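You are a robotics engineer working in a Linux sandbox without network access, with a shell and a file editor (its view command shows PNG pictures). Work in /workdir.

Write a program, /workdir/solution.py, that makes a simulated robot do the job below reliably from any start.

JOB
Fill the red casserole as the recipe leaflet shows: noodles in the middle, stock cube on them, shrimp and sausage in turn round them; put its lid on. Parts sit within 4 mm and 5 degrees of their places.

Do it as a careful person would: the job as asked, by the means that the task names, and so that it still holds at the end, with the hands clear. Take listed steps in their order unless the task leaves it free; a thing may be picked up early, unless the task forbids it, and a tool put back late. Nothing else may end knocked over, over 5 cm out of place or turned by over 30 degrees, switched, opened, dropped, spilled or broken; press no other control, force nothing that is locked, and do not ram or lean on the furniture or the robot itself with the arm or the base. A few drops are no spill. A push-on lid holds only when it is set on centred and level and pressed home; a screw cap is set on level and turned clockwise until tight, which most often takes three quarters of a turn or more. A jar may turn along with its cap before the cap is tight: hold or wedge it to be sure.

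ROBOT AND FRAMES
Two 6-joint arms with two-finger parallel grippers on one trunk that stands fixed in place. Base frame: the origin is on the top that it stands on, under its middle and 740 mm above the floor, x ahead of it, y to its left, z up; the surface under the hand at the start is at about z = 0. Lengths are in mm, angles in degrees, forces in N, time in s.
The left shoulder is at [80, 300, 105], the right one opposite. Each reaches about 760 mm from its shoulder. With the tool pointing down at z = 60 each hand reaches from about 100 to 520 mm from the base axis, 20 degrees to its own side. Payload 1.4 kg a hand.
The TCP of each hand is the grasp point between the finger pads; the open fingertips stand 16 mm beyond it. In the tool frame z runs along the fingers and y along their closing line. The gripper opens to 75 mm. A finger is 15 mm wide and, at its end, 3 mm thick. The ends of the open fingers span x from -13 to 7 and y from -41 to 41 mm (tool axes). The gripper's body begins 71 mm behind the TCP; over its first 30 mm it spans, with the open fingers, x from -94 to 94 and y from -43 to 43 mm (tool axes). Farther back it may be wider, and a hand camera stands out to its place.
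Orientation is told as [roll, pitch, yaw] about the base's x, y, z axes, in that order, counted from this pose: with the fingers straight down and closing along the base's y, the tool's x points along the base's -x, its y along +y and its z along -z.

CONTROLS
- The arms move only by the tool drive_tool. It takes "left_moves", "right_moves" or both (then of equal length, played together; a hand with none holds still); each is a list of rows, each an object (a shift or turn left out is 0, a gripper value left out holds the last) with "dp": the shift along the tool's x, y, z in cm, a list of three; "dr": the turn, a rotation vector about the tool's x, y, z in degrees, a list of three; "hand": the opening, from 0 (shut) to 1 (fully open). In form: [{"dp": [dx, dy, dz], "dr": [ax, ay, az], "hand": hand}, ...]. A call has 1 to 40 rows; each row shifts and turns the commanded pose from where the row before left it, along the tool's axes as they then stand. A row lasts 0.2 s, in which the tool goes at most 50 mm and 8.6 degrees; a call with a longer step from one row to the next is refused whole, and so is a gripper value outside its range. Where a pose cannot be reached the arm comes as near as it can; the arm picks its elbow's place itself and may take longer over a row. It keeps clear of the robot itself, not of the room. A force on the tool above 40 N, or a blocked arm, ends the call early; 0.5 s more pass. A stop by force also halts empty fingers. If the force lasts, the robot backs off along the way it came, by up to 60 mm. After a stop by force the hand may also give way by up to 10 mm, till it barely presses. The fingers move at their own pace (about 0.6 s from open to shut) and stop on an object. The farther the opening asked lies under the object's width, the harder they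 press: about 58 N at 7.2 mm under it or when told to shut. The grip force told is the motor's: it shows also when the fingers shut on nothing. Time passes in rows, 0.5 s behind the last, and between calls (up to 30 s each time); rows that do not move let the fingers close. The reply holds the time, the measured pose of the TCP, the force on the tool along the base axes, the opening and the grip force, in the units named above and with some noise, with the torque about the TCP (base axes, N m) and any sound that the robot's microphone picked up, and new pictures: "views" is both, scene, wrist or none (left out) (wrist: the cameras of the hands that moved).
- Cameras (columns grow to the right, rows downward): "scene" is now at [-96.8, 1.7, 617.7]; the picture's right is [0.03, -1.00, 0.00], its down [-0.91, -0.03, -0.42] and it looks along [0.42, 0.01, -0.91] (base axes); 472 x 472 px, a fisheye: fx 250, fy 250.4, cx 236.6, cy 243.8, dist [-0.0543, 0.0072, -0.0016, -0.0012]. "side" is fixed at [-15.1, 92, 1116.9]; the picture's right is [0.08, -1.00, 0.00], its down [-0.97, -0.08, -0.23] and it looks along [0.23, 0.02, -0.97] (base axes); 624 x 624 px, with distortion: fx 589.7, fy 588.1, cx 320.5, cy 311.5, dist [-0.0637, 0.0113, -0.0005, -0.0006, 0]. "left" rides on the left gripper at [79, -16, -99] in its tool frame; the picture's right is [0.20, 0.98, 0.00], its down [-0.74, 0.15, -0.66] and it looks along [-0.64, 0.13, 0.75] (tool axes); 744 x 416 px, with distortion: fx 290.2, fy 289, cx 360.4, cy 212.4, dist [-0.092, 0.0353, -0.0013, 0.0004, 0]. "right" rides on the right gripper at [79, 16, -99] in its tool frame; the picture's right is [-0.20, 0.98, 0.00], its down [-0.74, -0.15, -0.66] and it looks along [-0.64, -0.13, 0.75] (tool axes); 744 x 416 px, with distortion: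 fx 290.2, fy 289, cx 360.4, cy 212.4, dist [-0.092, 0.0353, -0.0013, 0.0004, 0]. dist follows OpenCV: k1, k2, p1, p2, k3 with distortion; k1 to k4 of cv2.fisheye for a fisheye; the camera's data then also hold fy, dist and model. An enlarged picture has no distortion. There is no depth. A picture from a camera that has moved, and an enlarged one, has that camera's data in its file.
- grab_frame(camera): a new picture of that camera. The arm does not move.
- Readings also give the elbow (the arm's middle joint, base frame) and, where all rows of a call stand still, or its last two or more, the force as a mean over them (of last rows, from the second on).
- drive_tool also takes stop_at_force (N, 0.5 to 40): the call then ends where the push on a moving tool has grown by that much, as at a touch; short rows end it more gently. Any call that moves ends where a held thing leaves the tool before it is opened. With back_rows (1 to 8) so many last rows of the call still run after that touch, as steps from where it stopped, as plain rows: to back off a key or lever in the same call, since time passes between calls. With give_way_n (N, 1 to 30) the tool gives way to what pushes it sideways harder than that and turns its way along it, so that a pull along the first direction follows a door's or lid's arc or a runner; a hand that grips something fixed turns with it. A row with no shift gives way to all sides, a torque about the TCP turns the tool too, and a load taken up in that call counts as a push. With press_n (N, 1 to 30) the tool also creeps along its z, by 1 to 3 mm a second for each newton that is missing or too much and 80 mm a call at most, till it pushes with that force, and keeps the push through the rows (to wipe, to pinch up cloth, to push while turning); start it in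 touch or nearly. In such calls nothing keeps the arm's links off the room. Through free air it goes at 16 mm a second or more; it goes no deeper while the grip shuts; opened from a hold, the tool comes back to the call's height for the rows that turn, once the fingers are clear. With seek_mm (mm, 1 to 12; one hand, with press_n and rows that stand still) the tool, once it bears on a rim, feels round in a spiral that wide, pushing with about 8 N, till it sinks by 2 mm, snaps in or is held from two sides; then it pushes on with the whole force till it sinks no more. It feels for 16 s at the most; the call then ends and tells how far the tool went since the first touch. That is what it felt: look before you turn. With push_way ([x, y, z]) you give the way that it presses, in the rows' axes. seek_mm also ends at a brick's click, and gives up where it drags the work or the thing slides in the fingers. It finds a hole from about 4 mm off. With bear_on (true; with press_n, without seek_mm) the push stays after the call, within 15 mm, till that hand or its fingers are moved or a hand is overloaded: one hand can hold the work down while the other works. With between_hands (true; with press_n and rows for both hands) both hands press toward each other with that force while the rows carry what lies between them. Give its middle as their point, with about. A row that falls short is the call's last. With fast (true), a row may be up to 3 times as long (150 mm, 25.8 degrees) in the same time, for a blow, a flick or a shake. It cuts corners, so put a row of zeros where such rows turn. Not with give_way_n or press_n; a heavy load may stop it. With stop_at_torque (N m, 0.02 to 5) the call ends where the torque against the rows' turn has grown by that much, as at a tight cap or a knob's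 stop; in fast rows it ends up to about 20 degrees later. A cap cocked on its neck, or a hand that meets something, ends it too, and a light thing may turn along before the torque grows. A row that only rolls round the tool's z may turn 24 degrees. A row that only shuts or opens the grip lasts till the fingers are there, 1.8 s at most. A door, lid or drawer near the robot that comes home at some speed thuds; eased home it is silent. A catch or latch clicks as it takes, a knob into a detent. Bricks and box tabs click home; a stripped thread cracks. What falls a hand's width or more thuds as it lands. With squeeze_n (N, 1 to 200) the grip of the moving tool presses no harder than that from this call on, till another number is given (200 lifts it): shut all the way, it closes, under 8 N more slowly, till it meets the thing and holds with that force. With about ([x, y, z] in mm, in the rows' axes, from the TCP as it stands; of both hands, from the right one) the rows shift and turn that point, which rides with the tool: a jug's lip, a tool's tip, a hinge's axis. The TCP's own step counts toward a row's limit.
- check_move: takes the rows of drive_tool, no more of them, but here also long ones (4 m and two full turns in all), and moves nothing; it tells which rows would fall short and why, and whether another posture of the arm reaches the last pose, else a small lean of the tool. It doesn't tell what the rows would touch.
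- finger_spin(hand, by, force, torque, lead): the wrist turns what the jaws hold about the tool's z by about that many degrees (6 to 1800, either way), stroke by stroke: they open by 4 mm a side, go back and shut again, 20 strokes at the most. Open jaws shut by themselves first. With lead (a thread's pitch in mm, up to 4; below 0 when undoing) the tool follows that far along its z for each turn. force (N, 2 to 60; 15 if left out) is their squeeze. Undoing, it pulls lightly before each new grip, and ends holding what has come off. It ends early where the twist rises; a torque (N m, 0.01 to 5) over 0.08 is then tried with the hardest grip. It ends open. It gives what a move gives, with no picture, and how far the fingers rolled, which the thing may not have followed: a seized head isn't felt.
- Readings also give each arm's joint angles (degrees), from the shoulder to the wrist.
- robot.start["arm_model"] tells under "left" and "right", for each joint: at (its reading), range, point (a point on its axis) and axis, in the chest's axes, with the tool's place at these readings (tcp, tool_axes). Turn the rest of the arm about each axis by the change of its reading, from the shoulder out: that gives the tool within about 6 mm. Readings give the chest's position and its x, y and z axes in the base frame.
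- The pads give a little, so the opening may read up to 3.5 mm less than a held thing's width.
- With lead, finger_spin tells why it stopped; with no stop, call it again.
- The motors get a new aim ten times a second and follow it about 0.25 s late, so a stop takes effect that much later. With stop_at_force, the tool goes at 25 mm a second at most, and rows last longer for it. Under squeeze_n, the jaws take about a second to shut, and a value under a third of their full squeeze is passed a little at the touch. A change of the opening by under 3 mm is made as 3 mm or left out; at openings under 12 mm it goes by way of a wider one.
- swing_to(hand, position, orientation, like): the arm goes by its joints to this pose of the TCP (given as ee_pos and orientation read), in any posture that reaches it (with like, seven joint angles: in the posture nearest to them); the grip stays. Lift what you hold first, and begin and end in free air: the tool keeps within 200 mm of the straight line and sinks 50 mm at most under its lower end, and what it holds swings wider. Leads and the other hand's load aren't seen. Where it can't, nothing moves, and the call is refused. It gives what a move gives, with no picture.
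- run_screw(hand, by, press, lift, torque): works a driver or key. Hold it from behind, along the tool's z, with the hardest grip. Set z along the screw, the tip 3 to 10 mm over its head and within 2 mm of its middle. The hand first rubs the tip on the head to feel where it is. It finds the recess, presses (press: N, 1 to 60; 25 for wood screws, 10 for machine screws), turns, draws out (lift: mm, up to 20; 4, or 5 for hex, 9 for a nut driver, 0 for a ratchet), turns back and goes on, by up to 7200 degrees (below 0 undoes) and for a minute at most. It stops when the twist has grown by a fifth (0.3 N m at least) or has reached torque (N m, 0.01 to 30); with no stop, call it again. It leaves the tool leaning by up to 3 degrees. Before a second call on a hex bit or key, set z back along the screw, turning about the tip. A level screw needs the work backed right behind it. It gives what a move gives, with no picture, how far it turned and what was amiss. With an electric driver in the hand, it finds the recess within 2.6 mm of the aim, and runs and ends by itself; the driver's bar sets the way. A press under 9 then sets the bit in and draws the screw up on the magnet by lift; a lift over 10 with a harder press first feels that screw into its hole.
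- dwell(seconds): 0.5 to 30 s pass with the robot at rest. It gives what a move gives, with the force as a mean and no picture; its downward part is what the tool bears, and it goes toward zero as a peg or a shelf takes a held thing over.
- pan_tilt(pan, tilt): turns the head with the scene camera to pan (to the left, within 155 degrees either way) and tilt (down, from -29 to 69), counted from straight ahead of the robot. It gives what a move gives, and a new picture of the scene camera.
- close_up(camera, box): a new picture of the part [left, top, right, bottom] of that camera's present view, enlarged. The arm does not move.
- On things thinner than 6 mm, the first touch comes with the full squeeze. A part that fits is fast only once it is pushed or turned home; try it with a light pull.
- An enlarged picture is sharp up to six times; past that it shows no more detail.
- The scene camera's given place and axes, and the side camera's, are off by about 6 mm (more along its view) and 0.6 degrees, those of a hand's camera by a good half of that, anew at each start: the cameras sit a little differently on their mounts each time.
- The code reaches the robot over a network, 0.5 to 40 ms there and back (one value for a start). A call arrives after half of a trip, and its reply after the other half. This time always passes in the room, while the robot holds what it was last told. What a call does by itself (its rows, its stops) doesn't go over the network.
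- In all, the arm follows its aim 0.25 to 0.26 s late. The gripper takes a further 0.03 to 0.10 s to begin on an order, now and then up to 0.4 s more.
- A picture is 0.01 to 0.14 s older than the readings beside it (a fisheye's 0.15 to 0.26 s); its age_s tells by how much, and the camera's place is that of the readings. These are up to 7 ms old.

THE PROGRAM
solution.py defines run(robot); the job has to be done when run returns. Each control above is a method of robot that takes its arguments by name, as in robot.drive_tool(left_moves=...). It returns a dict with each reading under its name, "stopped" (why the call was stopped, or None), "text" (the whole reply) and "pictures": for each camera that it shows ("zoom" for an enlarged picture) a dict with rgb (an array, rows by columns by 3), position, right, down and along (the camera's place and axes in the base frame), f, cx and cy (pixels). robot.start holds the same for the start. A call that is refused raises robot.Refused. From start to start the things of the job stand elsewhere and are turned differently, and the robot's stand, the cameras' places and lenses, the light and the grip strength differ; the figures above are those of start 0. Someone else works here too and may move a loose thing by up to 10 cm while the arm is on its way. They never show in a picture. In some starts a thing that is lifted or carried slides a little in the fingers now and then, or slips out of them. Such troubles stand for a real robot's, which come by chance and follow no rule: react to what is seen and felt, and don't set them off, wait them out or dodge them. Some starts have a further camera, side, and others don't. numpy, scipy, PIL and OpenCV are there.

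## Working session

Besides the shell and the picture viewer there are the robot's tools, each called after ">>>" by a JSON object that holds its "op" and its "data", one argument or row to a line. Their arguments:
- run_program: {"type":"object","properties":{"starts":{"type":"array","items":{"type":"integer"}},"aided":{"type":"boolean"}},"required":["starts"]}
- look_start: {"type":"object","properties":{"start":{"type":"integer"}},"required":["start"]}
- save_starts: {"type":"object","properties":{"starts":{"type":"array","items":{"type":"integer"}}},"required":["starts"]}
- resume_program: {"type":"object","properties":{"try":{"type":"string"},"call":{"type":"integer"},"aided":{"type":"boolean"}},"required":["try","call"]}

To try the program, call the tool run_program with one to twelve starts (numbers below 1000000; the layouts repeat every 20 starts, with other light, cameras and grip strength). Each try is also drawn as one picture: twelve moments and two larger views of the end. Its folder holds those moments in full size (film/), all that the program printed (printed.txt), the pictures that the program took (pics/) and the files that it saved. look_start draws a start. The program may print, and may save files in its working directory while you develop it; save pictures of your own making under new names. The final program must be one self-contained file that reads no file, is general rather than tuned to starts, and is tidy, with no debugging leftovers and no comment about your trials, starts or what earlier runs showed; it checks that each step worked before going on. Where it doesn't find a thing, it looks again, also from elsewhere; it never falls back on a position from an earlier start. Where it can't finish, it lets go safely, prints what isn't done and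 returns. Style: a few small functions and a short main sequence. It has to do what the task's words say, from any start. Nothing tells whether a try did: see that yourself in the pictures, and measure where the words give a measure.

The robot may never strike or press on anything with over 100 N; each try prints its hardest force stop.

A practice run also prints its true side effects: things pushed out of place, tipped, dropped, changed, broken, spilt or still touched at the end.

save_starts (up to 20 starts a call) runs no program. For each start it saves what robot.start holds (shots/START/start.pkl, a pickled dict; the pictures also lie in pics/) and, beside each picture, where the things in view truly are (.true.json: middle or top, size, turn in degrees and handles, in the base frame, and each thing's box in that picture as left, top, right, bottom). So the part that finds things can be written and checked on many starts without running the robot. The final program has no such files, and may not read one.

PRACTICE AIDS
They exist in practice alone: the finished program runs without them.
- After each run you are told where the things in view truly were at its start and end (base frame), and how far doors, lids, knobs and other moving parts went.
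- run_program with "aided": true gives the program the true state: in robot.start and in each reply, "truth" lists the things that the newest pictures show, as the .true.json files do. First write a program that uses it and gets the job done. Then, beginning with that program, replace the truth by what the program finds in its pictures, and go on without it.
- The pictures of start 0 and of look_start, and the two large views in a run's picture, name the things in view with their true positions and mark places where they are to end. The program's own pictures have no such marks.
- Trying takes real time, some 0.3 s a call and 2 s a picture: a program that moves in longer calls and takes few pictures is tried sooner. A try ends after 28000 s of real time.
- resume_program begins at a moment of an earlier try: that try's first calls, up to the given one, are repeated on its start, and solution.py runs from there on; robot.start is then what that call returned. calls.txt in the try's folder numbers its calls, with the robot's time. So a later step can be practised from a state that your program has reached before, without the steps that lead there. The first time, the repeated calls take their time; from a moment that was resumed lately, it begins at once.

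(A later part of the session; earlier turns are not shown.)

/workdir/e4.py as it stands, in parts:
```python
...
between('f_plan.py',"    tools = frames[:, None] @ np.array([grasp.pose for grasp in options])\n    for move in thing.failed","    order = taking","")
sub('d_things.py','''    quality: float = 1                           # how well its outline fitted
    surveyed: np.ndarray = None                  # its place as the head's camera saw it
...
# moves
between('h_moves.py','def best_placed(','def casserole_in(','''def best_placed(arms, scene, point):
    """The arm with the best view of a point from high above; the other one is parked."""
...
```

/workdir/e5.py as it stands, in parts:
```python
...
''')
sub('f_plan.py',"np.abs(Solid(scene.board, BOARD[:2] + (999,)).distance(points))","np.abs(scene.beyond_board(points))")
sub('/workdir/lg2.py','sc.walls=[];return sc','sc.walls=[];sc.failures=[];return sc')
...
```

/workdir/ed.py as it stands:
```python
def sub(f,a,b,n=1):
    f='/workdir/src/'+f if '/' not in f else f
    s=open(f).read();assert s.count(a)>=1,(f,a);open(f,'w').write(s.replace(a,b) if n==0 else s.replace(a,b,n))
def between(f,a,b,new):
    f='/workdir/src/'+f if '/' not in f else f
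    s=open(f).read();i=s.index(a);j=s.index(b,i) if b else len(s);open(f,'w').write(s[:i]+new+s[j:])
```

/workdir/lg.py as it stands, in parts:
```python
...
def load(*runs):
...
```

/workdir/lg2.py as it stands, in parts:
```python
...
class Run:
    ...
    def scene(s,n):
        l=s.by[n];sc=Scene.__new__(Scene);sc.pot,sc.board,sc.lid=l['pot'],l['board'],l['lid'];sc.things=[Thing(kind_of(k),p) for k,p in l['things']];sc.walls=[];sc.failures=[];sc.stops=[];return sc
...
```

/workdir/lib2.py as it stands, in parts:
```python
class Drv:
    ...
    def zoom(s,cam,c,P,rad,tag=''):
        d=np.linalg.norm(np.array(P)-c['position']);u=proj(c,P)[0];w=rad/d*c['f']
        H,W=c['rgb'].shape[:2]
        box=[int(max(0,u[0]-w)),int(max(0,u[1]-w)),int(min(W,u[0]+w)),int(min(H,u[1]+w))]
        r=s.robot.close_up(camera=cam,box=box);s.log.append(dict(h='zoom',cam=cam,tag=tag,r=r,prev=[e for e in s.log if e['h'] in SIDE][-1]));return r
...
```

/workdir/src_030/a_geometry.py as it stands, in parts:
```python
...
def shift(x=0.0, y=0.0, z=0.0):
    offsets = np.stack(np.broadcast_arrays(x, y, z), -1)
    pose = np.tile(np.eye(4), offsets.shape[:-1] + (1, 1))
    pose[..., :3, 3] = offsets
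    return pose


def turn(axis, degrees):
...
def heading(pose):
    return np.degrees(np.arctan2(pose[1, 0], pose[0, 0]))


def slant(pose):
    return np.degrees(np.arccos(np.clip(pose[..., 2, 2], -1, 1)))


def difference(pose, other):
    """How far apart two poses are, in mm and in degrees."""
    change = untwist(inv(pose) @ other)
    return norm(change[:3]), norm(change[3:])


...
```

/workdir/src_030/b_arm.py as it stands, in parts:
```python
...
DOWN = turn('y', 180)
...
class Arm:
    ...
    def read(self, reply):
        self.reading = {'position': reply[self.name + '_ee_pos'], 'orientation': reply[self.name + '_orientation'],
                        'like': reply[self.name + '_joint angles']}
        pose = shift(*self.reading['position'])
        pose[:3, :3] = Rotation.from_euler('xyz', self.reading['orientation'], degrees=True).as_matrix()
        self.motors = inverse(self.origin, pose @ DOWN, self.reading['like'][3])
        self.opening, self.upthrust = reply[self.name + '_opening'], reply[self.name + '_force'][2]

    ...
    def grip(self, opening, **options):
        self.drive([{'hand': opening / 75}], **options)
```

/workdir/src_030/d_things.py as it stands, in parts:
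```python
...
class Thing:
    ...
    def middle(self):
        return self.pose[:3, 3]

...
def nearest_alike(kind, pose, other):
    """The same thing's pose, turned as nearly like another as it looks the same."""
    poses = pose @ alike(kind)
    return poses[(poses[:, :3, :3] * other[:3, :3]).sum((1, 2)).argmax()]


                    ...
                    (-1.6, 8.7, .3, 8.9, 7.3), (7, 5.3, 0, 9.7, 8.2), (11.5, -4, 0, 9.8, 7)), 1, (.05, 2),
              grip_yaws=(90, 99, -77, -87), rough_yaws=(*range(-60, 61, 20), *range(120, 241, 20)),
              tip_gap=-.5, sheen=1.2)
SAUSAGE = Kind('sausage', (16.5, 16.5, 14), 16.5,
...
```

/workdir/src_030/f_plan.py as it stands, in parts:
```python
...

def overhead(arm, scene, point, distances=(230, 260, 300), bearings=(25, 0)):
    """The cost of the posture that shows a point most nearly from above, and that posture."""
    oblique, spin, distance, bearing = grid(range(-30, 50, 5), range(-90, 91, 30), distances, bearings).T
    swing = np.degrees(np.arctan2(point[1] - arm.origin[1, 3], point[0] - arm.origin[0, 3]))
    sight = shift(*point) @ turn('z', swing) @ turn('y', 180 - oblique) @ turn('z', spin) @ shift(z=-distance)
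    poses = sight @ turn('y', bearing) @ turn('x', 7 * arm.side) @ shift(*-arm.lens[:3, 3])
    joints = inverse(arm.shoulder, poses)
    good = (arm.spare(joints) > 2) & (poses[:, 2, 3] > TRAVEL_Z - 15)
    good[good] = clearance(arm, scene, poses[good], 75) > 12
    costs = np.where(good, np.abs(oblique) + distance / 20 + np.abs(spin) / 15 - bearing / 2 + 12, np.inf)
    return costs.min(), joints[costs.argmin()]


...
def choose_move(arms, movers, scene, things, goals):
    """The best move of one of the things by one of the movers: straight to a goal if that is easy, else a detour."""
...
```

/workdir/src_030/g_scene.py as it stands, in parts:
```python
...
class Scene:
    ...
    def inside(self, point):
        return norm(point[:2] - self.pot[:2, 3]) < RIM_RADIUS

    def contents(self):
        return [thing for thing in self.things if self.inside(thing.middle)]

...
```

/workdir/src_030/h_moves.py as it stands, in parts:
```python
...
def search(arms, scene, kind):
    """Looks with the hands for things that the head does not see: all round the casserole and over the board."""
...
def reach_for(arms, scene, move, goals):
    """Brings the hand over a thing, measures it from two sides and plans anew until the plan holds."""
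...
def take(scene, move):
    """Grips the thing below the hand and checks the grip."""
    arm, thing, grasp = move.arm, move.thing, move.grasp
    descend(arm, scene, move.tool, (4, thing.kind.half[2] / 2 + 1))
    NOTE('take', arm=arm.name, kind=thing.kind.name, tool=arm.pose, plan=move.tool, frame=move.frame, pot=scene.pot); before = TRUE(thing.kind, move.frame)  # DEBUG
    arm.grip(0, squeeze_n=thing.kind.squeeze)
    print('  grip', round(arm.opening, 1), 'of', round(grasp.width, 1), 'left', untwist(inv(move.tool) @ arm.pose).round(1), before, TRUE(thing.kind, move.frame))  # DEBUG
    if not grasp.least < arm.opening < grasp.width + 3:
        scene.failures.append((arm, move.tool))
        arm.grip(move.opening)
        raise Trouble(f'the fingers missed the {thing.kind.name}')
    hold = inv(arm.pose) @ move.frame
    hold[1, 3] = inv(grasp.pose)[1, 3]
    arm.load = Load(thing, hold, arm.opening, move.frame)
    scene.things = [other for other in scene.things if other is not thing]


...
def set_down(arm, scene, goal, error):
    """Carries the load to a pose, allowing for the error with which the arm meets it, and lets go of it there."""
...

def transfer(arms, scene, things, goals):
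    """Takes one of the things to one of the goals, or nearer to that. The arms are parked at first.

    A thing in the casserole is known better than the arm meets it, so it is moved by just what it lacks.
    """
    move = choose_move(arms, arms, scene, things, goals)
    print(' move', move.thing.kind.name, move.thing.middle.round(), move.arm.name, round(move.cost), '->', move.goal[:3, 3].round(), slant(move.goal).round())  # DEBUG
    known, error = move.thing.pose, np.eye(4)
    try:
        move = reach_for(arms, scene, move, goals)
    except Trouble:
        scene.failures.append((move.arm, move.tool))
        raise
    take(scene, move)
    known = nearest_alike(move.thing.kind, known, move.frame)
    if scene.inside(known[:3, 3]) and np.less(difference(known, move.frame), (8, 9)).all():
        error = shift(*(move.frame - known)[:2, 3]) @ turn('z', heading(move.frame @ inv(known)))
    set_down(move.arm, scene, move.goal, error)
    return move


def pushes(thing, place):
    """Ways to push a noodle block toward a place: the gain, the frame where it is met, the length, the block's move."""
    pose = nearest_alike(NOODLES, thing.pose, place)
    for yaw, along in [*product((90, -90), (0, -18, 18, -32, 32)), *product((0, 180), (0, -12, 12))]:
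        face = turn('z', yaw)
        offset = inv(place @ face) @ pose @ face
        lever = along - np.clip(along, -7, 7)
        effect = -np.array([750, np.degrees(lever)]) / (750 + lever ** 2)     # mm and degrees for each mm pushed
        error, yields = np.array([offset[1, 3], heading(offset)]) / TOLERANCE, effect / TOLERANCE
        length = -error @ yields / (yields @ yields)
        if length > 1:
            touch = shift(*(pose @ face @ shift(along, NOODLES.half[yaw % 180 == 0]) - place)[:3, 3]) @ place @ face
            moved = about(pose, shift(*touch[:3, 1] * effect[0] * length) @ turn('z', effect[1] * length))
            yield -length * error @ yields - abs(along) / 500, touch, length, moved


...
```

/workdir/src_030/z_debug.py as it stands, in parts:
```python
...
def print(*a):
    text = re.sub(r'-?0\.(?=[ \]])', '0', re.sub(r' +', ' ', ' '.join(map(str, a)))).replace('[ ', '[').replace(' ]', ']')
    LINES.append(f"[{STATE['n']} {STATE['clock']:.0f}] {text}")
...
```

```bash
cd /workdir; cat t42.py; grep -v "ring\|size\|hover\|meas\|held" runs/030_start66/dbg.txt | cut -c1-150 | sed -n 1,140p
```

```text
# true poses of one kind around given calls: t42.py RUN word n...
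import pickle,sys,numpy as np
C,N=pickle.load(open(f'runs/{sys.argv[1]}/calls.pkl','rb'));C={c[0]:c for c in C}
for a in sys.argv[3:]:
    lo,hi=map(int,a.split('-'));last=None;print('--')
    for n in range(lo,hi+1):
        c=C[n];T=[(*map(int,t['centre']),int(t['yaw']),t['tilt']) for t in (c[3] or []) if sys.argv[2] in t['name']]
        if T!=last: print(n,c[1][:5],T,c[4]['left_opening'],c[4]['right_opening'])
        last=T
[26 37] cal left 10 [0.2 0.4] [[10.9, -2.8, 2.0, 0.1, -0.5, -0.0], [1.2, -3.2, 4.2, 0.4, 0.1, 0.0], [-0.2, 0.4, 0.0, 0.6, -1.7, -0.5]]
[49 80] cal right 9 [0.2 0.4] [[8.7, -2.7, 0.7, 0.1, -0.3, 0.0], [-0.8, -1.4, 1.0, -0.0, -0.1, -0.0], [0.9, 0.0, -0.4, 0.1, 1.8, 2.1]]
[57 88] 
[58 88]  move noodle block [425. -239. 21.] right 7 -> [375. -78. 17.] 0.0
[65 105] Looking again: the noodle block is not where it was
[74 119]  insp
[75 124] 
[76 124]  move noodle block [403. -293. 21.] right 6 -> [375. -78. 17.] 0.0
[91 149]  grip 43.3 of 46.0 left [0.6 1.3 0.4 -0.7 0.1 0.2] <0.7 -0.3 2.3 0 t0> <1.7 -0.3 2.3 0 t0>
[101 165]  down [0.3 -0.2 1.3 -0.3 -0.2 0] error [0 0 0] <1.4 0.8 4.0 0 t0> <1.4 0.8 0.0 0 t0>
[105 173]  insp no0.9<0.2 0.5 0.2 1 t0>
[111 177] no0.31
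[112 177]  move noodle block [496. -258. 21.] right 13 -> [376. -19. 17.] 0.0
[130 208]  grip 43.3 of 46.0 left [0.7 0.1 1.9 -0.4 0.4 0.1] <0.4 -0.5 2.0 0 t0> <1.4 -0.5 2.0 0 t0>
[149 233]  down [-1.9 1.3 1.2 0.5 0.4 0] error [0 0 0] <2.4 2.3 4.0 0 t0> <2.4 3.3 0.0 0 t0>
[154 241]  insp no0.9<-0.6 0.0 0.3 1 t0>
[166 246] no0.34 no3.87
[166 246]  push 0 left [-23. 0] 15.2 14.46 5.0 <-0.5 15.3 0.3 1 t0>
[181 273]  pushed <-0.4 1.3 0.3 -0 t0>
[186 277]  insp no0.9<-0.5 0.2 0.5 -0 t0>
[192 281] no0.35 no0.81
[192 281]  push 0 right [0 45.] 3.0 0.58 5.0 <2.6 0.1 0.5 -0 t0>
[212 313]  pushed <2.6 0.1 0.5 -0 t0>
[217 322]  insp no0.9<-0.4 0.1 0.7 -0 t0>
[223 327] no0.34 no0.80
[223 327]  push 2.5 right [0 45.] 5.5 0.56 5.0 <2.6 0.1 0.7 -0 t0>
[235 349]  pushed <-0.4 0.0 0.7 -0 t0>
[240 358]  insp no0.9<-0.5 0.2 0.8 0 t0>
[246 362] no0.36 no0.26
[247 362]  move shrimp [334. -233. 17.] right 30 -> [299. -81. 12.] 0.0
[260 385]  grip 38.2 of 41.3 left [-1. -0.6 -0.8 0 0.1 -0.3] <2.1 -0.0 -0.5 2 t0> <2.1 -0.0 -0.5 2 t1>
[270 398]  LACK [-0.4 -0.7 -2.9 -0.1] 2.1
[273 402]  down [0.7 -0.3 2.9 0.3 0.2 0.1] error [0 0 0] <1.7 1.8 2.5 2 t1> <1.7 1.8 -0.5 2 t0>
[279 410]  insp sh0.9<-0.1 -0.5 -0.6 0 t0>
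[291 415] no0.65 no0.33 sh0.74
[292 415]  move shrimp [301. -79. 13.] right 36 -> [299. -81. 12.] 0.0
[306 437]  LACK [0.4 0.5 -4.3 0.1] 2.4
[307 438]  grip 37.8 of 41.3 left [0.5 -0.9 -4.5 0.1 0.4 0.2] <0.4 0.5 0.5 0 t0> <0.4 0.5 0.5 0 t1>
[319 456]  down [0 0.6 0 0.6 0 0] error [-0.6 -1. 0.1] <-0.2 0.8 1.5 0 t1> <-0.2 0.8 -0.5 0 t0>
[325 464]  insp sh0.9<-0.4 -0.8 -0.6 0 t0>
[337 468] no0.62 no0.29 sh0.39
[338 468]  move shrimp [270 -295. 17.] right 31 -> [402. -131. 12.] 0.0
[350 489]  grip 39.4 of 41.3 left [-0.8 0.6 0.2 -0.1 -0.1 -0.3] <1.0 -0.2 -1.5 2 t0> <3.0 0.9 -1.5 4 t1>
[365 511]  down [-1. 0.5 2.6 -0.1 0.1 -0.1] error [0 0 0] <3.2 -0.2 1.5 3 t1> <3.2 -0.2 -0.5 3 t0>
[372 520]  insp sh0.9<0.1 -0.1 -0.6 -0 t0>
[384 525] no1.21 no0.34 sh0.38 sh0.77
[384 525]  push 0 right [12. 45.] 4.9 1.52 5.0 <4.4 0.7 1.4 2 t0>
[401 556]  pushed <2.4 0.7 1.4 2 t0>
[408 565]  insp sh0.9<-0.2 -0.4 -0.7 -0 t0>
[414 570] no0.57 no0.32 sh0.36 sh0.86
[415 570]  move shrimp [405. -131. 13.] right 44 -> [402. -131. 12.] 0.0
[433 598]  grip 37.8 of 41.3 left [-0.4 0 -1.6 0.1 0.3 -0.1] <-0.1 -0.2 0.7 -0 t0> <1.9 -0.2 0.7 -0 t1>
[445 616]  down [-0.2 0.4 -0.2 0.3 0 0.1] error [-0.1 -0.2 -0.3] <2.2 -1.2 0.5 0 t1> <2.2 -1.2 -0.5 0 t0>
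[452 625]  insp sh0.9<0.7 -0.2 -0.6 0 t0>
[464 630] no0.44 no0.32 sh0.34 sh0.47
[465 630]  move shrimp [266. -207. 17.] right 65 -> [195. 26. 8.] 0.0
[478 658]  grip 39.0 of 42.5 left [0.4 -1.4 0.3 0.2 0.7 -0.6] <2.3 -0.0 -1.4 3 t0> <1.3 -1.0 -1.4 3 t1>
[488 674]  down [-0.2 -0.4 1. 0.2 0.2 0.1] error [0 0 0] <1.7 0.3 0.5 2 t1> <1.7 0.3 -0.5 2 t0>
[500 678] no0.44 no0.32 sh0.34 sh0.47
[501 678]  move shrimp [195. 26. 8.] left 32 -> [349. 22. 12.] 0.0
[517 703]  grip 38.6 of 41.3 left [-0.8 -0.8 -2.2 -0.2 0 -0.2] <0.6 0.2 -0.5 2 t0> <1.6 -0.8 0.5 2 t1>
[529 724]  down [0.1 0.3 0.5 0.2 -0.1 0.1] error [0 0 0] <0.8 -1.8 1.5 2 t1> <0.8 -0.8 -0.5 2 t0>
[537 730]  insp sh0.8<-0.3 -0.2 -0.5 1 t0>
[543 735] no0.41 no0.46 sh0.40 sh0.53 sh0.29
[544 735]  move shrimp [336. -307. 17.] right 78 -> [195. -139. 8.] 0.0
[556 761]  grip 39.0 of 42.7 left [-0.8 3. -0.4 -0.1 -0.2 0.3] <0.1 -0.6 -0.9 1 t0> <5.2 -3.6 -0.9 -4 t0>
[567 778]  down [-0.4 0.1 1. -0.4 -0.4 -0.3] error [0 0 0] <6.9 -0.7 -0.5 -5 t0> <6.9 -0.7 -0.5 -5 t0>
[575 782] no0.41 no0.46 sh0.40 sh0.53 sh0.29
[576 782]  move shrimp [202. -138. 8.] right 49 -> [452. -28. 12.] 0.0
[590 814]  grip 38.6 of 41.8 left [0 3.1 0.3 0.1 -0.3 0.2] <2.0 -0.9 -1.5 -1 t0> <5.0 4.1 -1.5 -1 t0>
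[605 834]  down [0.5 0.5 2.6 0.4 -0.5 -0.2] error [0 0 0] <4.2 0.3 0.5 -1 t4> <3.7 -3.1 -0.5 0 t0>
[614 843]  insp sh0.9<-0.2 -1.3 -0.6 -0 t0>
[620 849] no0.49 no0.49 sh0.34 sh0.64 sh0.33 sh1.07
[621 849]  move shrimp [456. -30 13.] right 116 -> [285. -229. 16.] 0.0
[640 880]  grip 36.7 of 40.8 left [-0.7 0.4 -0.2 0.2 0.2 0.2] <0.2 -3.6 0.2 -2 t0> <0.2 -1.6 0.2 -3 t1>
[652 899]  down [-0.8 -0.1 -0.2 0.3 -0.5 -0.2] error [-0.4 2.3 1.4] <-1.5 5.5 0.5 -2 t0> <-1.5 5.5 -0.5 -2 t0>
[660 906]  insp sh0.8<1.0 -1.0 -0.4 -0 t0>
[666 912] no0.43 no0.47 sh0.40 sh0.52 sh0.27
[667 912]  move shrimp [288. -223. 17.] left 51 -> [452. -28. 12.] 0.0
[686 946]  grip 38.6 of 41.8 left [-1.6 -1.5 -0.6 0.2 -0.2 -0.2] <-2.2 -0.4 0.5 -1 t0> <-3.2 -2.4 0.5 1 t0>
[695 963]  down [-0.1 -0.5 0.1 -0.6 0.4 0] error [0 0 0] <-0.3 -3.1 0.5 0 t4> <-0.3 -4.1 -0.5 0 t0>
[704 968]  insp sh0.9<0.2 -1.7 -0.6 0 t0>
[710 974] no0.45 no0.48 sh0.38 sh0.56 sh0.35 sh0.62
[711 974]  move sausage [333. -366. 23.] right 8 -> [345. -125. 19.] 0.0
[723 998]  grip 32.4 of 33.4 left [-0.1 0.5 1.5 0.6 -0.1 0.1] <-5.6 -1.4 0.1 0 t0> <-3.6 -1.4 0.1 0 t1>
[735 1017]  LACK [-0.2 -0.5 -5. 0.1] 2.2
[738 1022]  down [0.6 -0.1 5. -0.1 0.2 -0.1] error [0 0 0] <1.3 -0.0 0.0 0 t0> <1.3 -0.0 0.0 0 t0>
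[748 1030]  insp sa0.9<0.2 -1.0 0.0 0 t0>
[754 1037] no0.37 no0.51 sh0.45 sh0.53 sh0.32 sh0.70 sa0.36
[755 1037]  move sausage [402. -393. 19.] right 12 -> [305. -24. 19.] 0.0
[773 1069]  grip 33.9 of 33.4 left [0.3 -0.3 -0.9 0.2 0.4 0] <-6.3 -2.7 0.4 0 t0> <-5.3 -1.7 0.4 0 t2>
[785 1089]  down [-0.5 -0.1 0.9 -0.1 0.3 0.1] error [0 0 0] <0.0 0.7 1.0 0 t7> <0.0 2.7 0.0 0 t0>
[796 1097]  insp sa0.9<0.5 -0.0 0.0 0 t0>
[802 1104] no0.44 no0.47 sh0.36 sh0.54 sh0.27 sh0.73 sa0.30 sa0.69
[803 1104]  move sausage [304. -22. 19.] right 14 -> [305. -24. 19.] 0.0
[815 1125]  grip 31.6 of 33.4 left [-0.3 0.1 1.7 0.3 0.1 0] <-0.6 -0.3 -0.1 0 t0> <0.4 0.6 0.9 0 t8>
[824 1139]  down [-0.1 0.3 -0.2 -0.2 0.3 0] error [1. 0.3 -0.2] <2.0 0.7 1.0 0 t8> <2.0 1.7 0.0 0 t0>
[835 1147]  insp sa0.9<0.8 0.1 0.0 0 t0>
[841 1154] no0.43 no0.51 sh0.37 sh0.59 sh0.36 sh0.66 sa0.40 sa0.51
[842 1154]  move sausage [267. -365. 23.] right 12 -> [405. 16. 19.] 0.0
[859 1182]  grip 32.8 of 33.4 left [0.4 -1.5 0.4 0 -0.1 -0.1] <-5.4 0.7 0.4 0 t0> <-5.4 0.7 0.4 0 t0>
[869 1199]  down [-0.2 0.4 0 0.1 0.2 -0.1] error [0 0 0] <2.7 -2.0 0.0 0 t1> <2.7 -2.0 0.0 0 t0>
[881 1208]  insp sa0.8<-0.4 -0.6 0.0 0 t0>
[887 1216] no0.37 no0.49 sh0.40 sh0.57 sh0.29 sh0.65 sa0.37 sa0.50 sa0.84
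[888 1216]  move sausage [408. 15. 19.] right 17 -> [405. 16. 19.] 0.0
[904 1244]  grip 32.4 of 33.4 left [0 0.9 0.1 -0.2 0 0.2] <1.4 -3.1 2.3 0 t0> <1.4 -3.1 3.3 0 t5>
[917 1261]  down [0 -0.3 -0.9 0 0 -0.1] error [-1.8 2.4 0] <-0.3 -1.0 2.0 0 t6> <1.7 -2.0 0.0 0 t0>
[929 1270]  insp sa0.8<0.4 -0.9 0.0 0 t0>
[935 1278] no0.47 no0.40 sh0.28 sh0.54 sh0.26 sh0.68 sa0.30 sa0.39 sa0.42
[936 1278]  move sausage [470 -346. 23.] right 13 -> [446. -85. 19.] 0.0
[953 1303]  grip 32.8 of 33.4 left [-1.5 0.5 -0.4 -0.1 -0.1 -0.3] <-5.5 -3.4 0.9 0 t0> <-4.5 -2.4 0.9 0 t0>
[965 1321]  down [0.4 0.8 -0.3 0.3 0.3 0] error [0 0 0] <-1.0 -0.7 0.0 0 t0> <-2.0 -0.7 0.0 0 t0>
[978 1329]  insp sa0.8<-0.4 -0.1 0.0 0 t0>
[984 1337] no0.39 no0.46 sh0.35 sh0.59 sh0.27 sh0.61 sa0.39 sa0.45 sa0.44 sa0.44
[985 1337]  move stock cube [534. -347. 14.] right 9 -> [375. -55. 38.] 0.0
[1003 1367]  grip 20.7 of 21.0 left [1.1 -0.3 0.4 -0.1 0.5 0.1] <-8.7 -4.8 2.5 -1 t0> <-8.7 -4.8 2.5 -1 t0>
[1015 1388]  down [-0.1 0 0.9 -0.1 0 0.1] error [0 0 0] <-4.0 -1.0 1.5 -1 t0> <-4.0 -1.0 0.5 -1 t0>
[1029 1396]  insp st0.9<-0.3 -0.1 0.6 -0 t0>
[1035 1405] no0.41 no0.49 sh0.37 sh0.57 sh0.30 sh0.66 sa0.40 sa0.46 sa0.50 sa0.45 st0.94
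[1036 1405]  move stock cube [372. -55. 38.] right 6 -> [375. -55. 38.] 0.0
[1051 1430]  grip 20.3 of 21.0 left [-2.5 0.1 1.4 0.3 -0.1 0.2] <-1.9 -1.5 1.3 -1 t0> <-0.9 -1.5 1.3 -1 t0>
[1062 1448]  down [0.5 0.1 0.8 0.5 0 -0.1] error [1.5 1.4 0.6] <3.0 -1.0 2.5 -1 t1> <2.0 -1.0 0.5 -1 t0>
[1076 1458]  insp st0.9<-0.2 -0.1 0.6 -0 t0>
[1082 1467] no0.46 no0.43 sh0.36 sh0.49 sh0.33 sh0.73 sa0.29 sa0.43 sa0.49 sa0.51 st0.59
[1082 1467]  lid None
[1088 1467]  move lid [410 188. 52.] left 6 -> [375. -55. 110] 0.0
[1105 1494]  grip 35.1 of 34.0 left [0.5 0.3 0.2 -0.1 0.8 0] <3.8 -3.3 0.5 0 t0> <3.8 -3.3 0.5 0 t0>
[1122 1515]  down [0.1 0.2 1.7 0.3 1. 0] error [0 0 0] <-0.0 -3.0 2.5 0 t0> <-0.0 -3.0 1.5 0 t0>
[1127 1525]  lid (array([-0.2, -1.7, 0.1]), np.float64(0.7834139966896946))
[1127 1525] The casserole is filled and its lid is on.
```

```bash
cd /workdir; cat t66.py; python3 - <<'E'
import pickle,numpy as np
np.set_printoptions(precision=1,suppress=True,linewidth=200)
def show(run,arm,lo,hi,word):
    C,N=pickle.load(open(f'runs/{run}/calls.pkl','rb'));C={c[0]:c for c in C};print('--',run)
    for n in range(lo,hi+1):
        c=C[n];print(n,c[1][:5],c[4][arm+'_force'],c[4][arm+'_opening'],np.array(c[4][arm+'_joint angles'] or [0]),[(*map(int,t['centre']),int(t['yaw']),t['tilt']) for t in (c[3] or []) if word in t['name']])
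show('030_start60','right',116,124,'noodle')
show('030_start60','right',157,173,'noodle')
show('030_start60','right',384,396,'shrimp')
E
```

```text
import pickle,sys,numpy as np
np.set_printoptions(precision=1,suppress=True,linewidth=170)
for a in sys.argv[1:]:
    name,arm,lo,hi=a.split(':');C,N=pickle.load(open(f'runs/{name}/calls.pkl','rb'));print('--',a)
    for c in C:
        if int(lo)<=c[0]<=int(hi) and c[4][arm+'_force'] is not None and c[1]!='close_up': print(c[0],c[1][:5],np.array(c[4][arm+'_joint angles'])[[0,1,3,4,5,6]],np.array(c[4][arm+'_force']),c[4][arm+'_opening'])
-- 030_start60
116 close None None [0] [(306, -50, 117, 155, 0), (270, 126, 17, -90, 0)]
117 drive [0.2, -0.7, 5.5] 43.7 [ 40.4   0.2   0.  125.7  22.8  74.4 -19.2] [(305, -51, 41, 154, 10), (270, 126, 17, -90, 0)]
118 drive [0.6, -1.6, 5.6] 43.7 [ 40.4   0.4   0.  125.8  22.1  74.4 -19.1] [(306, -50, 41, 154, 11), (270, 126, 17, -90, 0)]
119 drive [1.4, -1.0, 2.3] 43.3 [ 40.5   1.    0.  126.1  22.6  74.5 -19.2] [(303, -52, 36, 154, 18), (270, 126, 17, -90, 0)]
120 drive [-0.6, 1.2, 7.7] 43.7 [ 40.1   1.    0.  127.6  18.3  73.5 -19.3] [(307, -46, 34, 154, 18), (270, 126, 17, -90, 0)]
121 drive [-0.7, 0.9, 6.8] 43.7 [ 40.1   1.1   0.  127.7  18.2  73.8 -19.4] [(308, -45, 34, 154, 18), (270, 126, 17, -90, 0)]
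122 drive [-4.6, -1.1, 7.7] 43.7 [ 40.1   1.1   0.  127.7  18.2  73.8 -19.4] [(308, -45, 34, 154, 18), (270, 126, 17, -90, 0)]
123 swing [0.0, 0.7, 1.8] 43.7 [ 40.2   1.    0.  127.7  18.   73.5 -19.2] [(308, -45, 34, 154, 18), (270, 126, 17, -90, 0)]
124 drive [0.0, 0.8, -4.8] 43.3 [ 39.7  -4.2   0.  111.6  38.7  73.3 -19.4] [(310, -46, 124, 154, 18), (270, 126, 17, -90, 0)]
-- 030_start60
157 close None None [0] [(269, 190, 113, 90, 10), (270, 126, 17, -90, 0)]
158 drive [-2.5, -6.1, -0.4] 43.7 [ 69.4  63.9   0.   23.5  81.9 112.4  68.7] [(270, 188, 37, 89, 7), (270, 126, 17, -90, 0)]
159 drive [1.5, 6.9, 4.3] 43.7 [ 69.8  65.4   0.   24.7  83.3 112.9  68.4] [(267, 176, 18, 90, 2), (270, 124, 17, -90, 0)]
160 drive [3.2, 6.5, -1.6] 43.7 [ 69.8  64.6   0.   25.5  81.5 113.   68.2] [(270, 182, 20, 90, 1), (270, 124, 17, -90, 0)]
161 drive [-0.8, -4.0, -3.6] 43.7 [ 69.8  64.5   0.   23.7  81.2 112.4  68.3] [(271, 189, 30, 90, 2), (270, 124, 17, -90, 0)]
162 drive [2.8, 9.8, -0.7] 43.7 [ 69.8  64.2   0.   23.9  83.1 112.2  68.5] [(267, 182, 31, 90, 0), (270, 124, 17, -90, 0)]
163 drive [-2.8, -7.6, 0.5] 43.7 [ 69.9  67.5   0.   20.8  82.8 112.6  68.2] [(270, 188, 17, 90, 0), (270, 124, 17, -90, 0)]
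164 drive [4.0, 13.1, -0.2] 43.7 [ 69.9  64.7   0.   24.7  80.9 113.   68.5] [(270, 187, 24, 90, 1), (270, 124, 17, -90, 0)]
165 drive [6.2, 14.4, -0.1] 43.7 [ 69.9  63.2   0.   26.8  81.  112.5  68.4] [(268, 183, 27, 90, 0), (270, 124, 17, -90, 0)]
166 drive [6.6, 17.3, 1.8] 43.7 [ 69.9  61.5   0.   32.1  76.3 112.8  68.5] [(269, 187, 19, 90, 1), (270, 124, 17, -90, 0)]
167 drive [2.2, 5.6, 1.2] 43.7 [ 69.9  61.3   0.   32.7  75.6 112.4  68.5] [(269, 188, 19, 90, 1), (270, 124, 17, -90, 0)]
168 drive [1.4, 3.2, 0.4] 43.7 [ 69.9  61.3   0.   32.8  75.6 113.   68.5] [(270, 188, 19, 90, 1), (270, 124, 17, -90, 0)]
169 drive [2.0, 5.2, 0.5] 43.7 [ 69.9  61.3   0.   32.8  75.6 113.   68.5] [(270, 187, 19, 90, 1), (270, 124, 17, -90, 0)]
170 drive [0.5, -2.9, -1.0] 43.7 [ 69.9  61.3   0.   32.8  75.8 113.   68.5] [(270, 187, 19, 90, 1), (270, 124, 17, -90, 0)]
171 drive [-3.1, -12.8, -3.8] 43.7 [ 70.   61.3   0.   32.7  76.5 112.7  68.5] [(269, 185, 20, 90, 1), (270, 124, 17, -90, 0)]
172 drive [-4.4, -13.4, -2.6] 43.7 [ 69.9  61.4   0.   30.5  76.4 112.5  68.5] [(270, 193, 30, 90, 3), (270, 124, 17, -90, 0)]
173 drive [5.6, 13.6, 3.1] 43.7 [ 69.8  54.    0.   26.5  79.9 113.4  68.1] [(273, 192, 112, 90, 10), (270, 124, 17, -90, 0)]
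-- 030_start60
384 drive [4.9, 10.0, 2.9] 38.9 [ 60.1  51.5   0.   48.7  79.6  86.8 -36.2] [(195, 124, 12, 86, 0), (295, 75, 34, 177, 1), (244, 227, 12, -6, 0), (215, -99, 16, 171, 0)]
385 drive [0.6, 1.6, 3.4] 38.9 [ 60.1  51.6   0.   50.5  77.8  87.1 -36.4] [(195, 124, 12, 86, 0), (296, 75, 25, 177, 1), (244, 227, 12, -6, 0), (215, -99, 16, 171, 0)]
386 drive [0.9, 4.7, 5.3] 38.9 [ 60.   51.6   0.   52.6  76.1  87.4 -36.1] [(195, 124, 12, 86, 0), (296, 73, 17, 177, 1), (244, 227, 12, -6, 0), (215, -99, 16, 171, 0)]
387 drive [-2.6, -2.7, 3.5] 38.9 [ 60.   51.6   0.   52.6  76.   87.6 -35.7] [(195, 124, 12, 86, 0), (296, 73, 16, 176, 1), (244, 227, 12, -6, 0), (215, -99, 16, 171, 0)]
388 drive [-2.5, -1.5, 3.4] 38.9 [ 60.   51.7   0.   52.6  75.9  87.8 -35.9] [(195, 124, 12, 86, 0), (297, 73, 16, 176, 1), (244, 227, 12, -6, 0), (215, -99, 16, 171, 0)]
389 drive [-1.8, -2.0, 4.8] 38.9 [ 60.   51.7   0.   52.6  75.8  87.5 -35.9] [(195, 124, 12, 86, 0), (297, 73, 16, 176, 1), (244, 227, 12, -6, 0), (215, -99, 16, 171, 0)]
390 drive [0.1, 2.0, 6.8] 38.9 [ 60.   51.7   0.   52.7  75.7  87.5 -35.9] [(195, 124, 12, 86, 0), (298, 73, 16, 176, 1), (244, 227, 12, -6, 0), (215, -99, 16, 171, 0)]
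391 drive [-1.1, -1.5, 5.7] 38.9 [ 60.   51.7   0.   52.7  75.6  87.5 -35.9] [(195, 124, 12, 86, 0), (298, 73, 16, 176, 1), (244, 227, 12, -6, 0), (215, -99, 16, 171, 0)]
392 drive [-3.6, -4.2, 5.6] 38.9 [ 60.   51.7   0.   52.7  75.6  87.5 -35.9] [(195, 124, 12, 86, 0), (298, 73, 16, 176, 1), (244, 227, 12, -6, 0), (215, -99, 16, 171, 0)]
393 drive [-4.4, -2.5, 5.8] 38.9 [ 60.   51.8   0.   52.7  75.5  87.4 -36. ] [(195, 124, 12, 86, 0), (298, 74, 16, 176, 1), (244, 227, 12, -6, 0), (215, -99, 16, 171, 0)]
394 drive [-0.8, 0.3, 2.0] 46.6 [ 60.   52.    0.   52.6  75.4  87.3 -36.2] [(195, 124, 12, 86, 0), (299, 74, 12, 176, 0), (244, 227, 12, -6, 0), (215, -99, 16, 171, 0)]
395 swing [0.5, -1.4, 0.9] 46.6 [ 60.1  52.    0.   52.6  75.4  87.4 -36.1] [(195, 124, 12, 86, 0), (299, 74, 12, 176, 0), (244, 227, 12, -6, 0), (215, -99, 16, 171, 0)]
396 drive [-6.2, -13.4, -6.1] 46.6 [ 60.4  44.6   0.   42.5  84.8  88.2 -35.6] [(195, 124, 12, 86, 0), (299, 74, 12, 176, 0), (244, 227, 12, -6, 0), (215, -99, 16, 171, 0)]
```

```bash
cd /workdir; cat > t84.py <<'E'
import pickle,glob,re,numpy as np,collections
from lg import *
st=collections.defaultdict(list)
for d in sorted(glob.glob('runs/02[4-9]_*'))+sorted(glob.glob('runs/03*')):
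    try: C,N=pickle.load(open(d+'/calls.pkl','rb'));L=open(d+'/dbg.txt').read().split('\n')
    except Exception: continue
    for x in N:
        if x['tag']!='take' or x['kind']!='shrimp': continue
        g=inv(x['frame'])@x['plan'];yaw=round(np.degrees(np.arctan2(g[1,1],g[0,1]))-90);yaw=(yaw+90)%360-90
        tilt=round(float(slant(x['plan']@DOWN)))
        i=next((i for i,l in enumerate(L) if ' grip ' in l and int(l[1:].split()[0])==x['n']+1),None)
        if i is None: continue
        m=re.search(r'grip ([\d.]+) of ([\d.]+)',L[i]);res='?'
        for l in L[i+1:i+8]:
            if ' down ' in l: res='ok';break
            if 'Looking again' in l: res='slip' if 'slipped' in l or 'left the tool' in l else 'miss' if 'missed' in l else 'oth';break
        st[yaw].append((res,float(m[1]),float(m[2]),tilt,d[5:8]+d[-3:]))
for y in sorted(st):
    v=st[y];print(y,len(v),collections.Counter(r[0] for r in v),[r for r in v] if len(v)<14 else np.percentile([r[1]-r[2] for r in v],[5,50,95]))
E
python3 t84.py | cut -c1-520
```

```text
-87 26 Counter({'ok': 15, 'oth': 11}) [-4.6 -3.6 -2.9]
-77 104 Counter({'ok': 93, 'oth': 7, 'slip': 2, 'miss': 2}) [-3.5 -2.4 -1.7]
-60 3 Counter({'ok': 3}) [('ok', 36.9, 40.8, 0, '029t45'), ('ok', 37.2, 40.8, 0, '029t54'), ('ok', 36.8, 40.8, 0, '029t58')]
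-20 1 Counter({'ok': 1}) [('ok', 33.5, 37.9, 34, '030t52')]
0 8 Counter({'slip': 6, 'miss': 1, 'ok': 1}) [('miss', 23.1, 35.1, 7, '029t44'), ('slip', 28.1, 35.1, 34, '030t52'), ('slip', 28.1, 35.1, 34, '030t52'), ('slip', 26.9, 35.1, 34, '030t52'), ('slip', 29.8, 35.1, 34, '030t52'), ('slip', 28.4, 35.1, 34, '030t52'), ('slip', 27.3, 35.1, 28, '030t63'), ('ok', 30.8, 35.1, 20, '030t63')]
20 1 Counter({'slip': 1}) [('slip', 28.7, 35.1, 34, '030t52')]
60 2 Counter({'ok': 2}) [('ok', 36.9, 41.2, 12, '028t43'), ('ok', 37.8, 41.2, 11, '029t47')]
90 76 Counter({'ok': 72, 'oth': 2, 'slip': 2}) [-4.7 -4.  -3.1]
99 60 Counter({'ok': 58, 'oth': 1, 'slip': 1}) [-3.7 -3.  -2.4]
120 2 Counter({'ok': 2}) [('ok', 36.6, 40.8, 41, '028t46'), ('ok', 36.7, 40.8, 41, '030t66')]
160 1 Counter({'ok': 1}) [('ok', 33.0, 37.9, 41, '029t44')]
180 7 Counter({'ok': 4, 'miss': 2, 'oth': 1}) [('miss', 17.6, 35.1, 34, '029t44'), ('ok', 31.5, 35.1, 20, '029t45'), ('miss', 22.1, 35.1, 25, '029t47'), ('ok', 31.2, 35.1, 41, '029t50'), ('oth', 32.8, 35.1, 28, '029t51'), ('ok', 31.1, 35.1, 0, '030t55'), ('ok', 30.8, 35.1, 39, '030t56')]
200 1 Counter({'ok': 1}) [('ok', 30.0, 35.1, 16, '029t44')]
240 1 Counter({'ok': 1}) [('ok', 37.5, 41.2, 4, '030t51')]
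```

```bash
cd /workdir; python3 - <<'E'
from ed import *
sub('f_plan.py','bearings=(25, 0)):\n','):\n')
sub('f_plan.py','def overhead(arm, scene, point, distances=(230, 260, 300), ):','def overhead(arm, scene, point, distances=(230, 260, 300)):')
sub('f_plan.py','distances, bearings).T','distances, (25, 15, 8)).T')
sub('d_things.py','rough_yaws=(*range(-60, 61, 20), *range(120, 241, 20)),\n              tip_gap=-.5, sheen=1.2)','tip_gap=-.5, sheen=1.2,\n              rough_yaws=(-60, -45, -30, -15, 30, 45, 60, 120, 135, 150, 165, 210, 225, 240))')
sub('h_moves.py','''        scene.failures.append((arm, move.tool))
        arm.grip(move.opening)''','''        arm.grip(move.opening)''')
between('h_moves.py','def transfer(','def pushes(','''def carry(scene, move, known):
    """Does a move. A thing in the casserole is known better than the arm meets it, so it moves by what it lacks."""
    take(scene, move)
    known, error = nearest_alike(move.thing.kind, known, move.frame), np.eye(4)
    if scene.inside(known[:3, 3]) and np.less(difference(known, move.frame), (8, 9)).all():
        error = shift(*(move.frame - known)[:2, 3]) @ turn('z', heading(move.frame @ inv(known)))
    set_down(move.arm, scene, move.goal, error)


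def transfer(arms, scene, things, goals):
    """Takes one of the things to one of the goals, or nearer to that. The arms are parked at first."""
    move = None
    try:
        move = choose_move(arms, arms, scene, things, goals)
        print(' move', move.thing.kind.name, move.thing.middle.round(), move.arm.name, round(move.cost), '->', move.goal[:3, 3].round(), slant(move.goal).round())  # DEBUG
        known = move.thing.pose
        move = reach_for(arms, scene, move, goals)
        carry(scene, move, known)
        return move
    except Trouble:
        if move:
            scene.failures.append((move.arm, move.tool))
        else:     # what is known of the table may be wrong, so it is all looked at anew
            scene.things = scene.contents()
        raise


''')
E
grep -n "def overhead" -A3 src/f_plan.py; grep -n "SHRIMP = " -A6 src/d_things.py; ls v start0/pics
```

```text
198:def overhead(arm, scene, point, distances=(230, 260, 300)):
199-    """The cost of the posture that shows a point most nearly from above, and that posture."""
200-    oblique, spin, distance, bearing = grid(range(-30, 50, 5), range(-90, 91, 30), distances, (25, 15, 8)).T
201-    swing = np.degrees(np.arctan2(point[1] - arm.origin[1, 3], point[0] - arm.origin[0, 3]))
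99:SHRIMP = Kind('shrimp', (20.5, 16.5, 7.5), 13,
100-              chain((-11.5, -9.9, -1.8, 7.6, 5.7), (-14.2, -1.8, -.3, 7.2, 5.3), (-9.4, 5.5, .3, 8.7, 7.2),
101-                    (-1.6, 8.7, .3, 8.9, 7.3), (7, 5.3, 0, 9.7, 8.2), (11.5, -4, 0, 9.8, 7)), 1, (.05, 2),
102-              grip_yaws=(90, 99, -77, -87), tip_gap=-.5, sheen=1.2,
103-              rough_yaws=(-60, -45, -30, -15, 30, 45, 60, 120, 135, 150, 165, 210, 225, 240))
104-SAUSAGE = Kind('sausage', (16.5, 16.5, 14), 16.5,
105-               [lathe((13.8, -13.6), (15.8, -10.4), (16.7, -4), (16.7, 4), (15.8, 10.4), (13.8, 13.6))], 24, (.15, 2),
start0/pics:
000_left.json
000_left.png
000_right.json
000_right.png
000_scene.json
000_scene.png
000_side.json
000_side.png

v:
a.png
above.png
above_b.png
side0.png
side1.png
side2.png
side3.png
side4.png
```

```bash
cd /workdir; cat leaf.py | head -30; ls runs | head -30; ls runs/001*/pics runs/002*/pics 2>/dev/null | head -60
```

```text
import cv2, numpy as np
from scipy.optimize import least_squares
from scipy.ndimage import map_coordinates
def fitline(g,p,q,w=3):
    p=np.array(p,float);q=np.array(q,float);d=(q-p)/np.linalg.norm(q-p);n=np.array([-d[1],d[0]])
    pts=[]
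    for t in np.linspace(.08,.92,80):
        c=p+t*(q-p);s=np.arange(-w,w+.01,.1)
        v=map_coordinates(g,[c[1]+s*n[1],c[0]+s*n[0]],order=3)
        pts.append(c+n*s[np.argmin(v)])
    vx,vy,x,y=cv2.fitLine(np.array(pts,np.float32),cv2.DIST_HUBER,0,.01,.01).ravel()
    return np.cross([x,y,1],[x+vx,y+vy,1])
def rect(path,c,W=1200,H=1500):
    im=cv2.imread(path);g=cv2.cvtColor(im,cv2.COLOR_BGR2GRAY).astype(float)
    for _ in range(2):
        L=[fitline(g,c[i],c[(i+1)%4],2.5) for i in range(4)]
        c=[np.cross(L[i-1],L[i]) for i in range(4)];c=[x[:2]/x[2] for x in c]
    print(np.round(c,1))
    Hm=cv2.getPerspectiveTransform(np.float32(c),np.float32([[0,0],[W,0],[W,H],[0,H]]))
    return cv2.warpPerspective(im,Hm,(W,H),flags=cv2.INTER_CUBIC)
if __name__=='__main__':
    a=rect('runs/004_start4/pics/004_zoom.png',[(91,95),(505,60),(488,515),(106,548)])
    cv2.imwrite('v/above.png',a)
    k=624/700
    b=rect('runs/003_start0/pics/004_zoom.png',[(93*k,14*k),(668*k,46*k),(566*k,649*k),(37*k,617*k)])
    cv2.imwrite('v/above_b.png',b)
    cv2.imwrite('v/a.png',cv2.resize(np.hstack([a,b]),None,fx=.75,fy=.75))
002_start23
003_start0
004_start4
005_start0
006_start10
007_start0
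008_start20
008_start21
008_start22
008_start23
008_start24
008_start25
008_start26
008_start27
008_start28
008_start29
009_start30
009_start31
009_start32
009_start33
009_start34
009_start35
009_start36
009_start37
009_start38
009_start39
010_start0
011_start1
012_start1
012_start2
runs/002_start23/pics:
000_left.json
000_left.png
000_right.json
000_right.png
000_scene.json
000_scene.png
000_side.json
000_side.png
```

```bash
cd /workdir; ls runs/003_start0/pics runs/004_start4/pics; python3 - <<'E'
import cv2,glob,numpy as np
fs=sorted(glob.glob('runs/003_start0/pics/*zoom.png'))[:6]
ims=[cv2.resize(cv2.imread(f),(520,520)) for f in fs]
while len(ims)<6: ims.append(np.zeros((520,520,3),np.uint8))
cv2.imwrite('v/a.png',np.vstack([np.hstack(ims[:3]),np.hstack(ims[3:])]))
E
```

```text
runs/003_start0/pics:
000_left.json
000_left.png
000_right.json
000_right.png
000_scene.json
000_scene.png
000_side.json
000_side.png
001_scene.json
001_scene.png
002_zoom.json
002_zoom.png
003_zoom.json
003_zoom.png
004_zoom.json
004_zoom.png
005_scene.json
005_scene.png
006_zoom.json
006_zoom.png
007_zoom.json
007_zoom.png

runs/004_start4/pics:
000_left.json
000_left.png
000_right.json
000_right.png
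000_scene.json
000_scene.png
000_side.json
000_side.png
001_zoom.json
001_zoom.png
002_zoom.json
002_zoom.png
003_zoom.json
003_zoom.png
004_zoom.json
004_zoom.png
005_zoom.json
005_zoom.png
006_zoom.json
006_zoom.png
007_zoom.json
007_zoom.png
008_zoom.json
008_zoom.png
009_zoom.json
009_zoom.png
010_zoom.json
010_zoom.png
011_zoom.json
011_zoom.png
012_zoom.json
012_zoom.png
013_zoom.json
013_zoom.png
```

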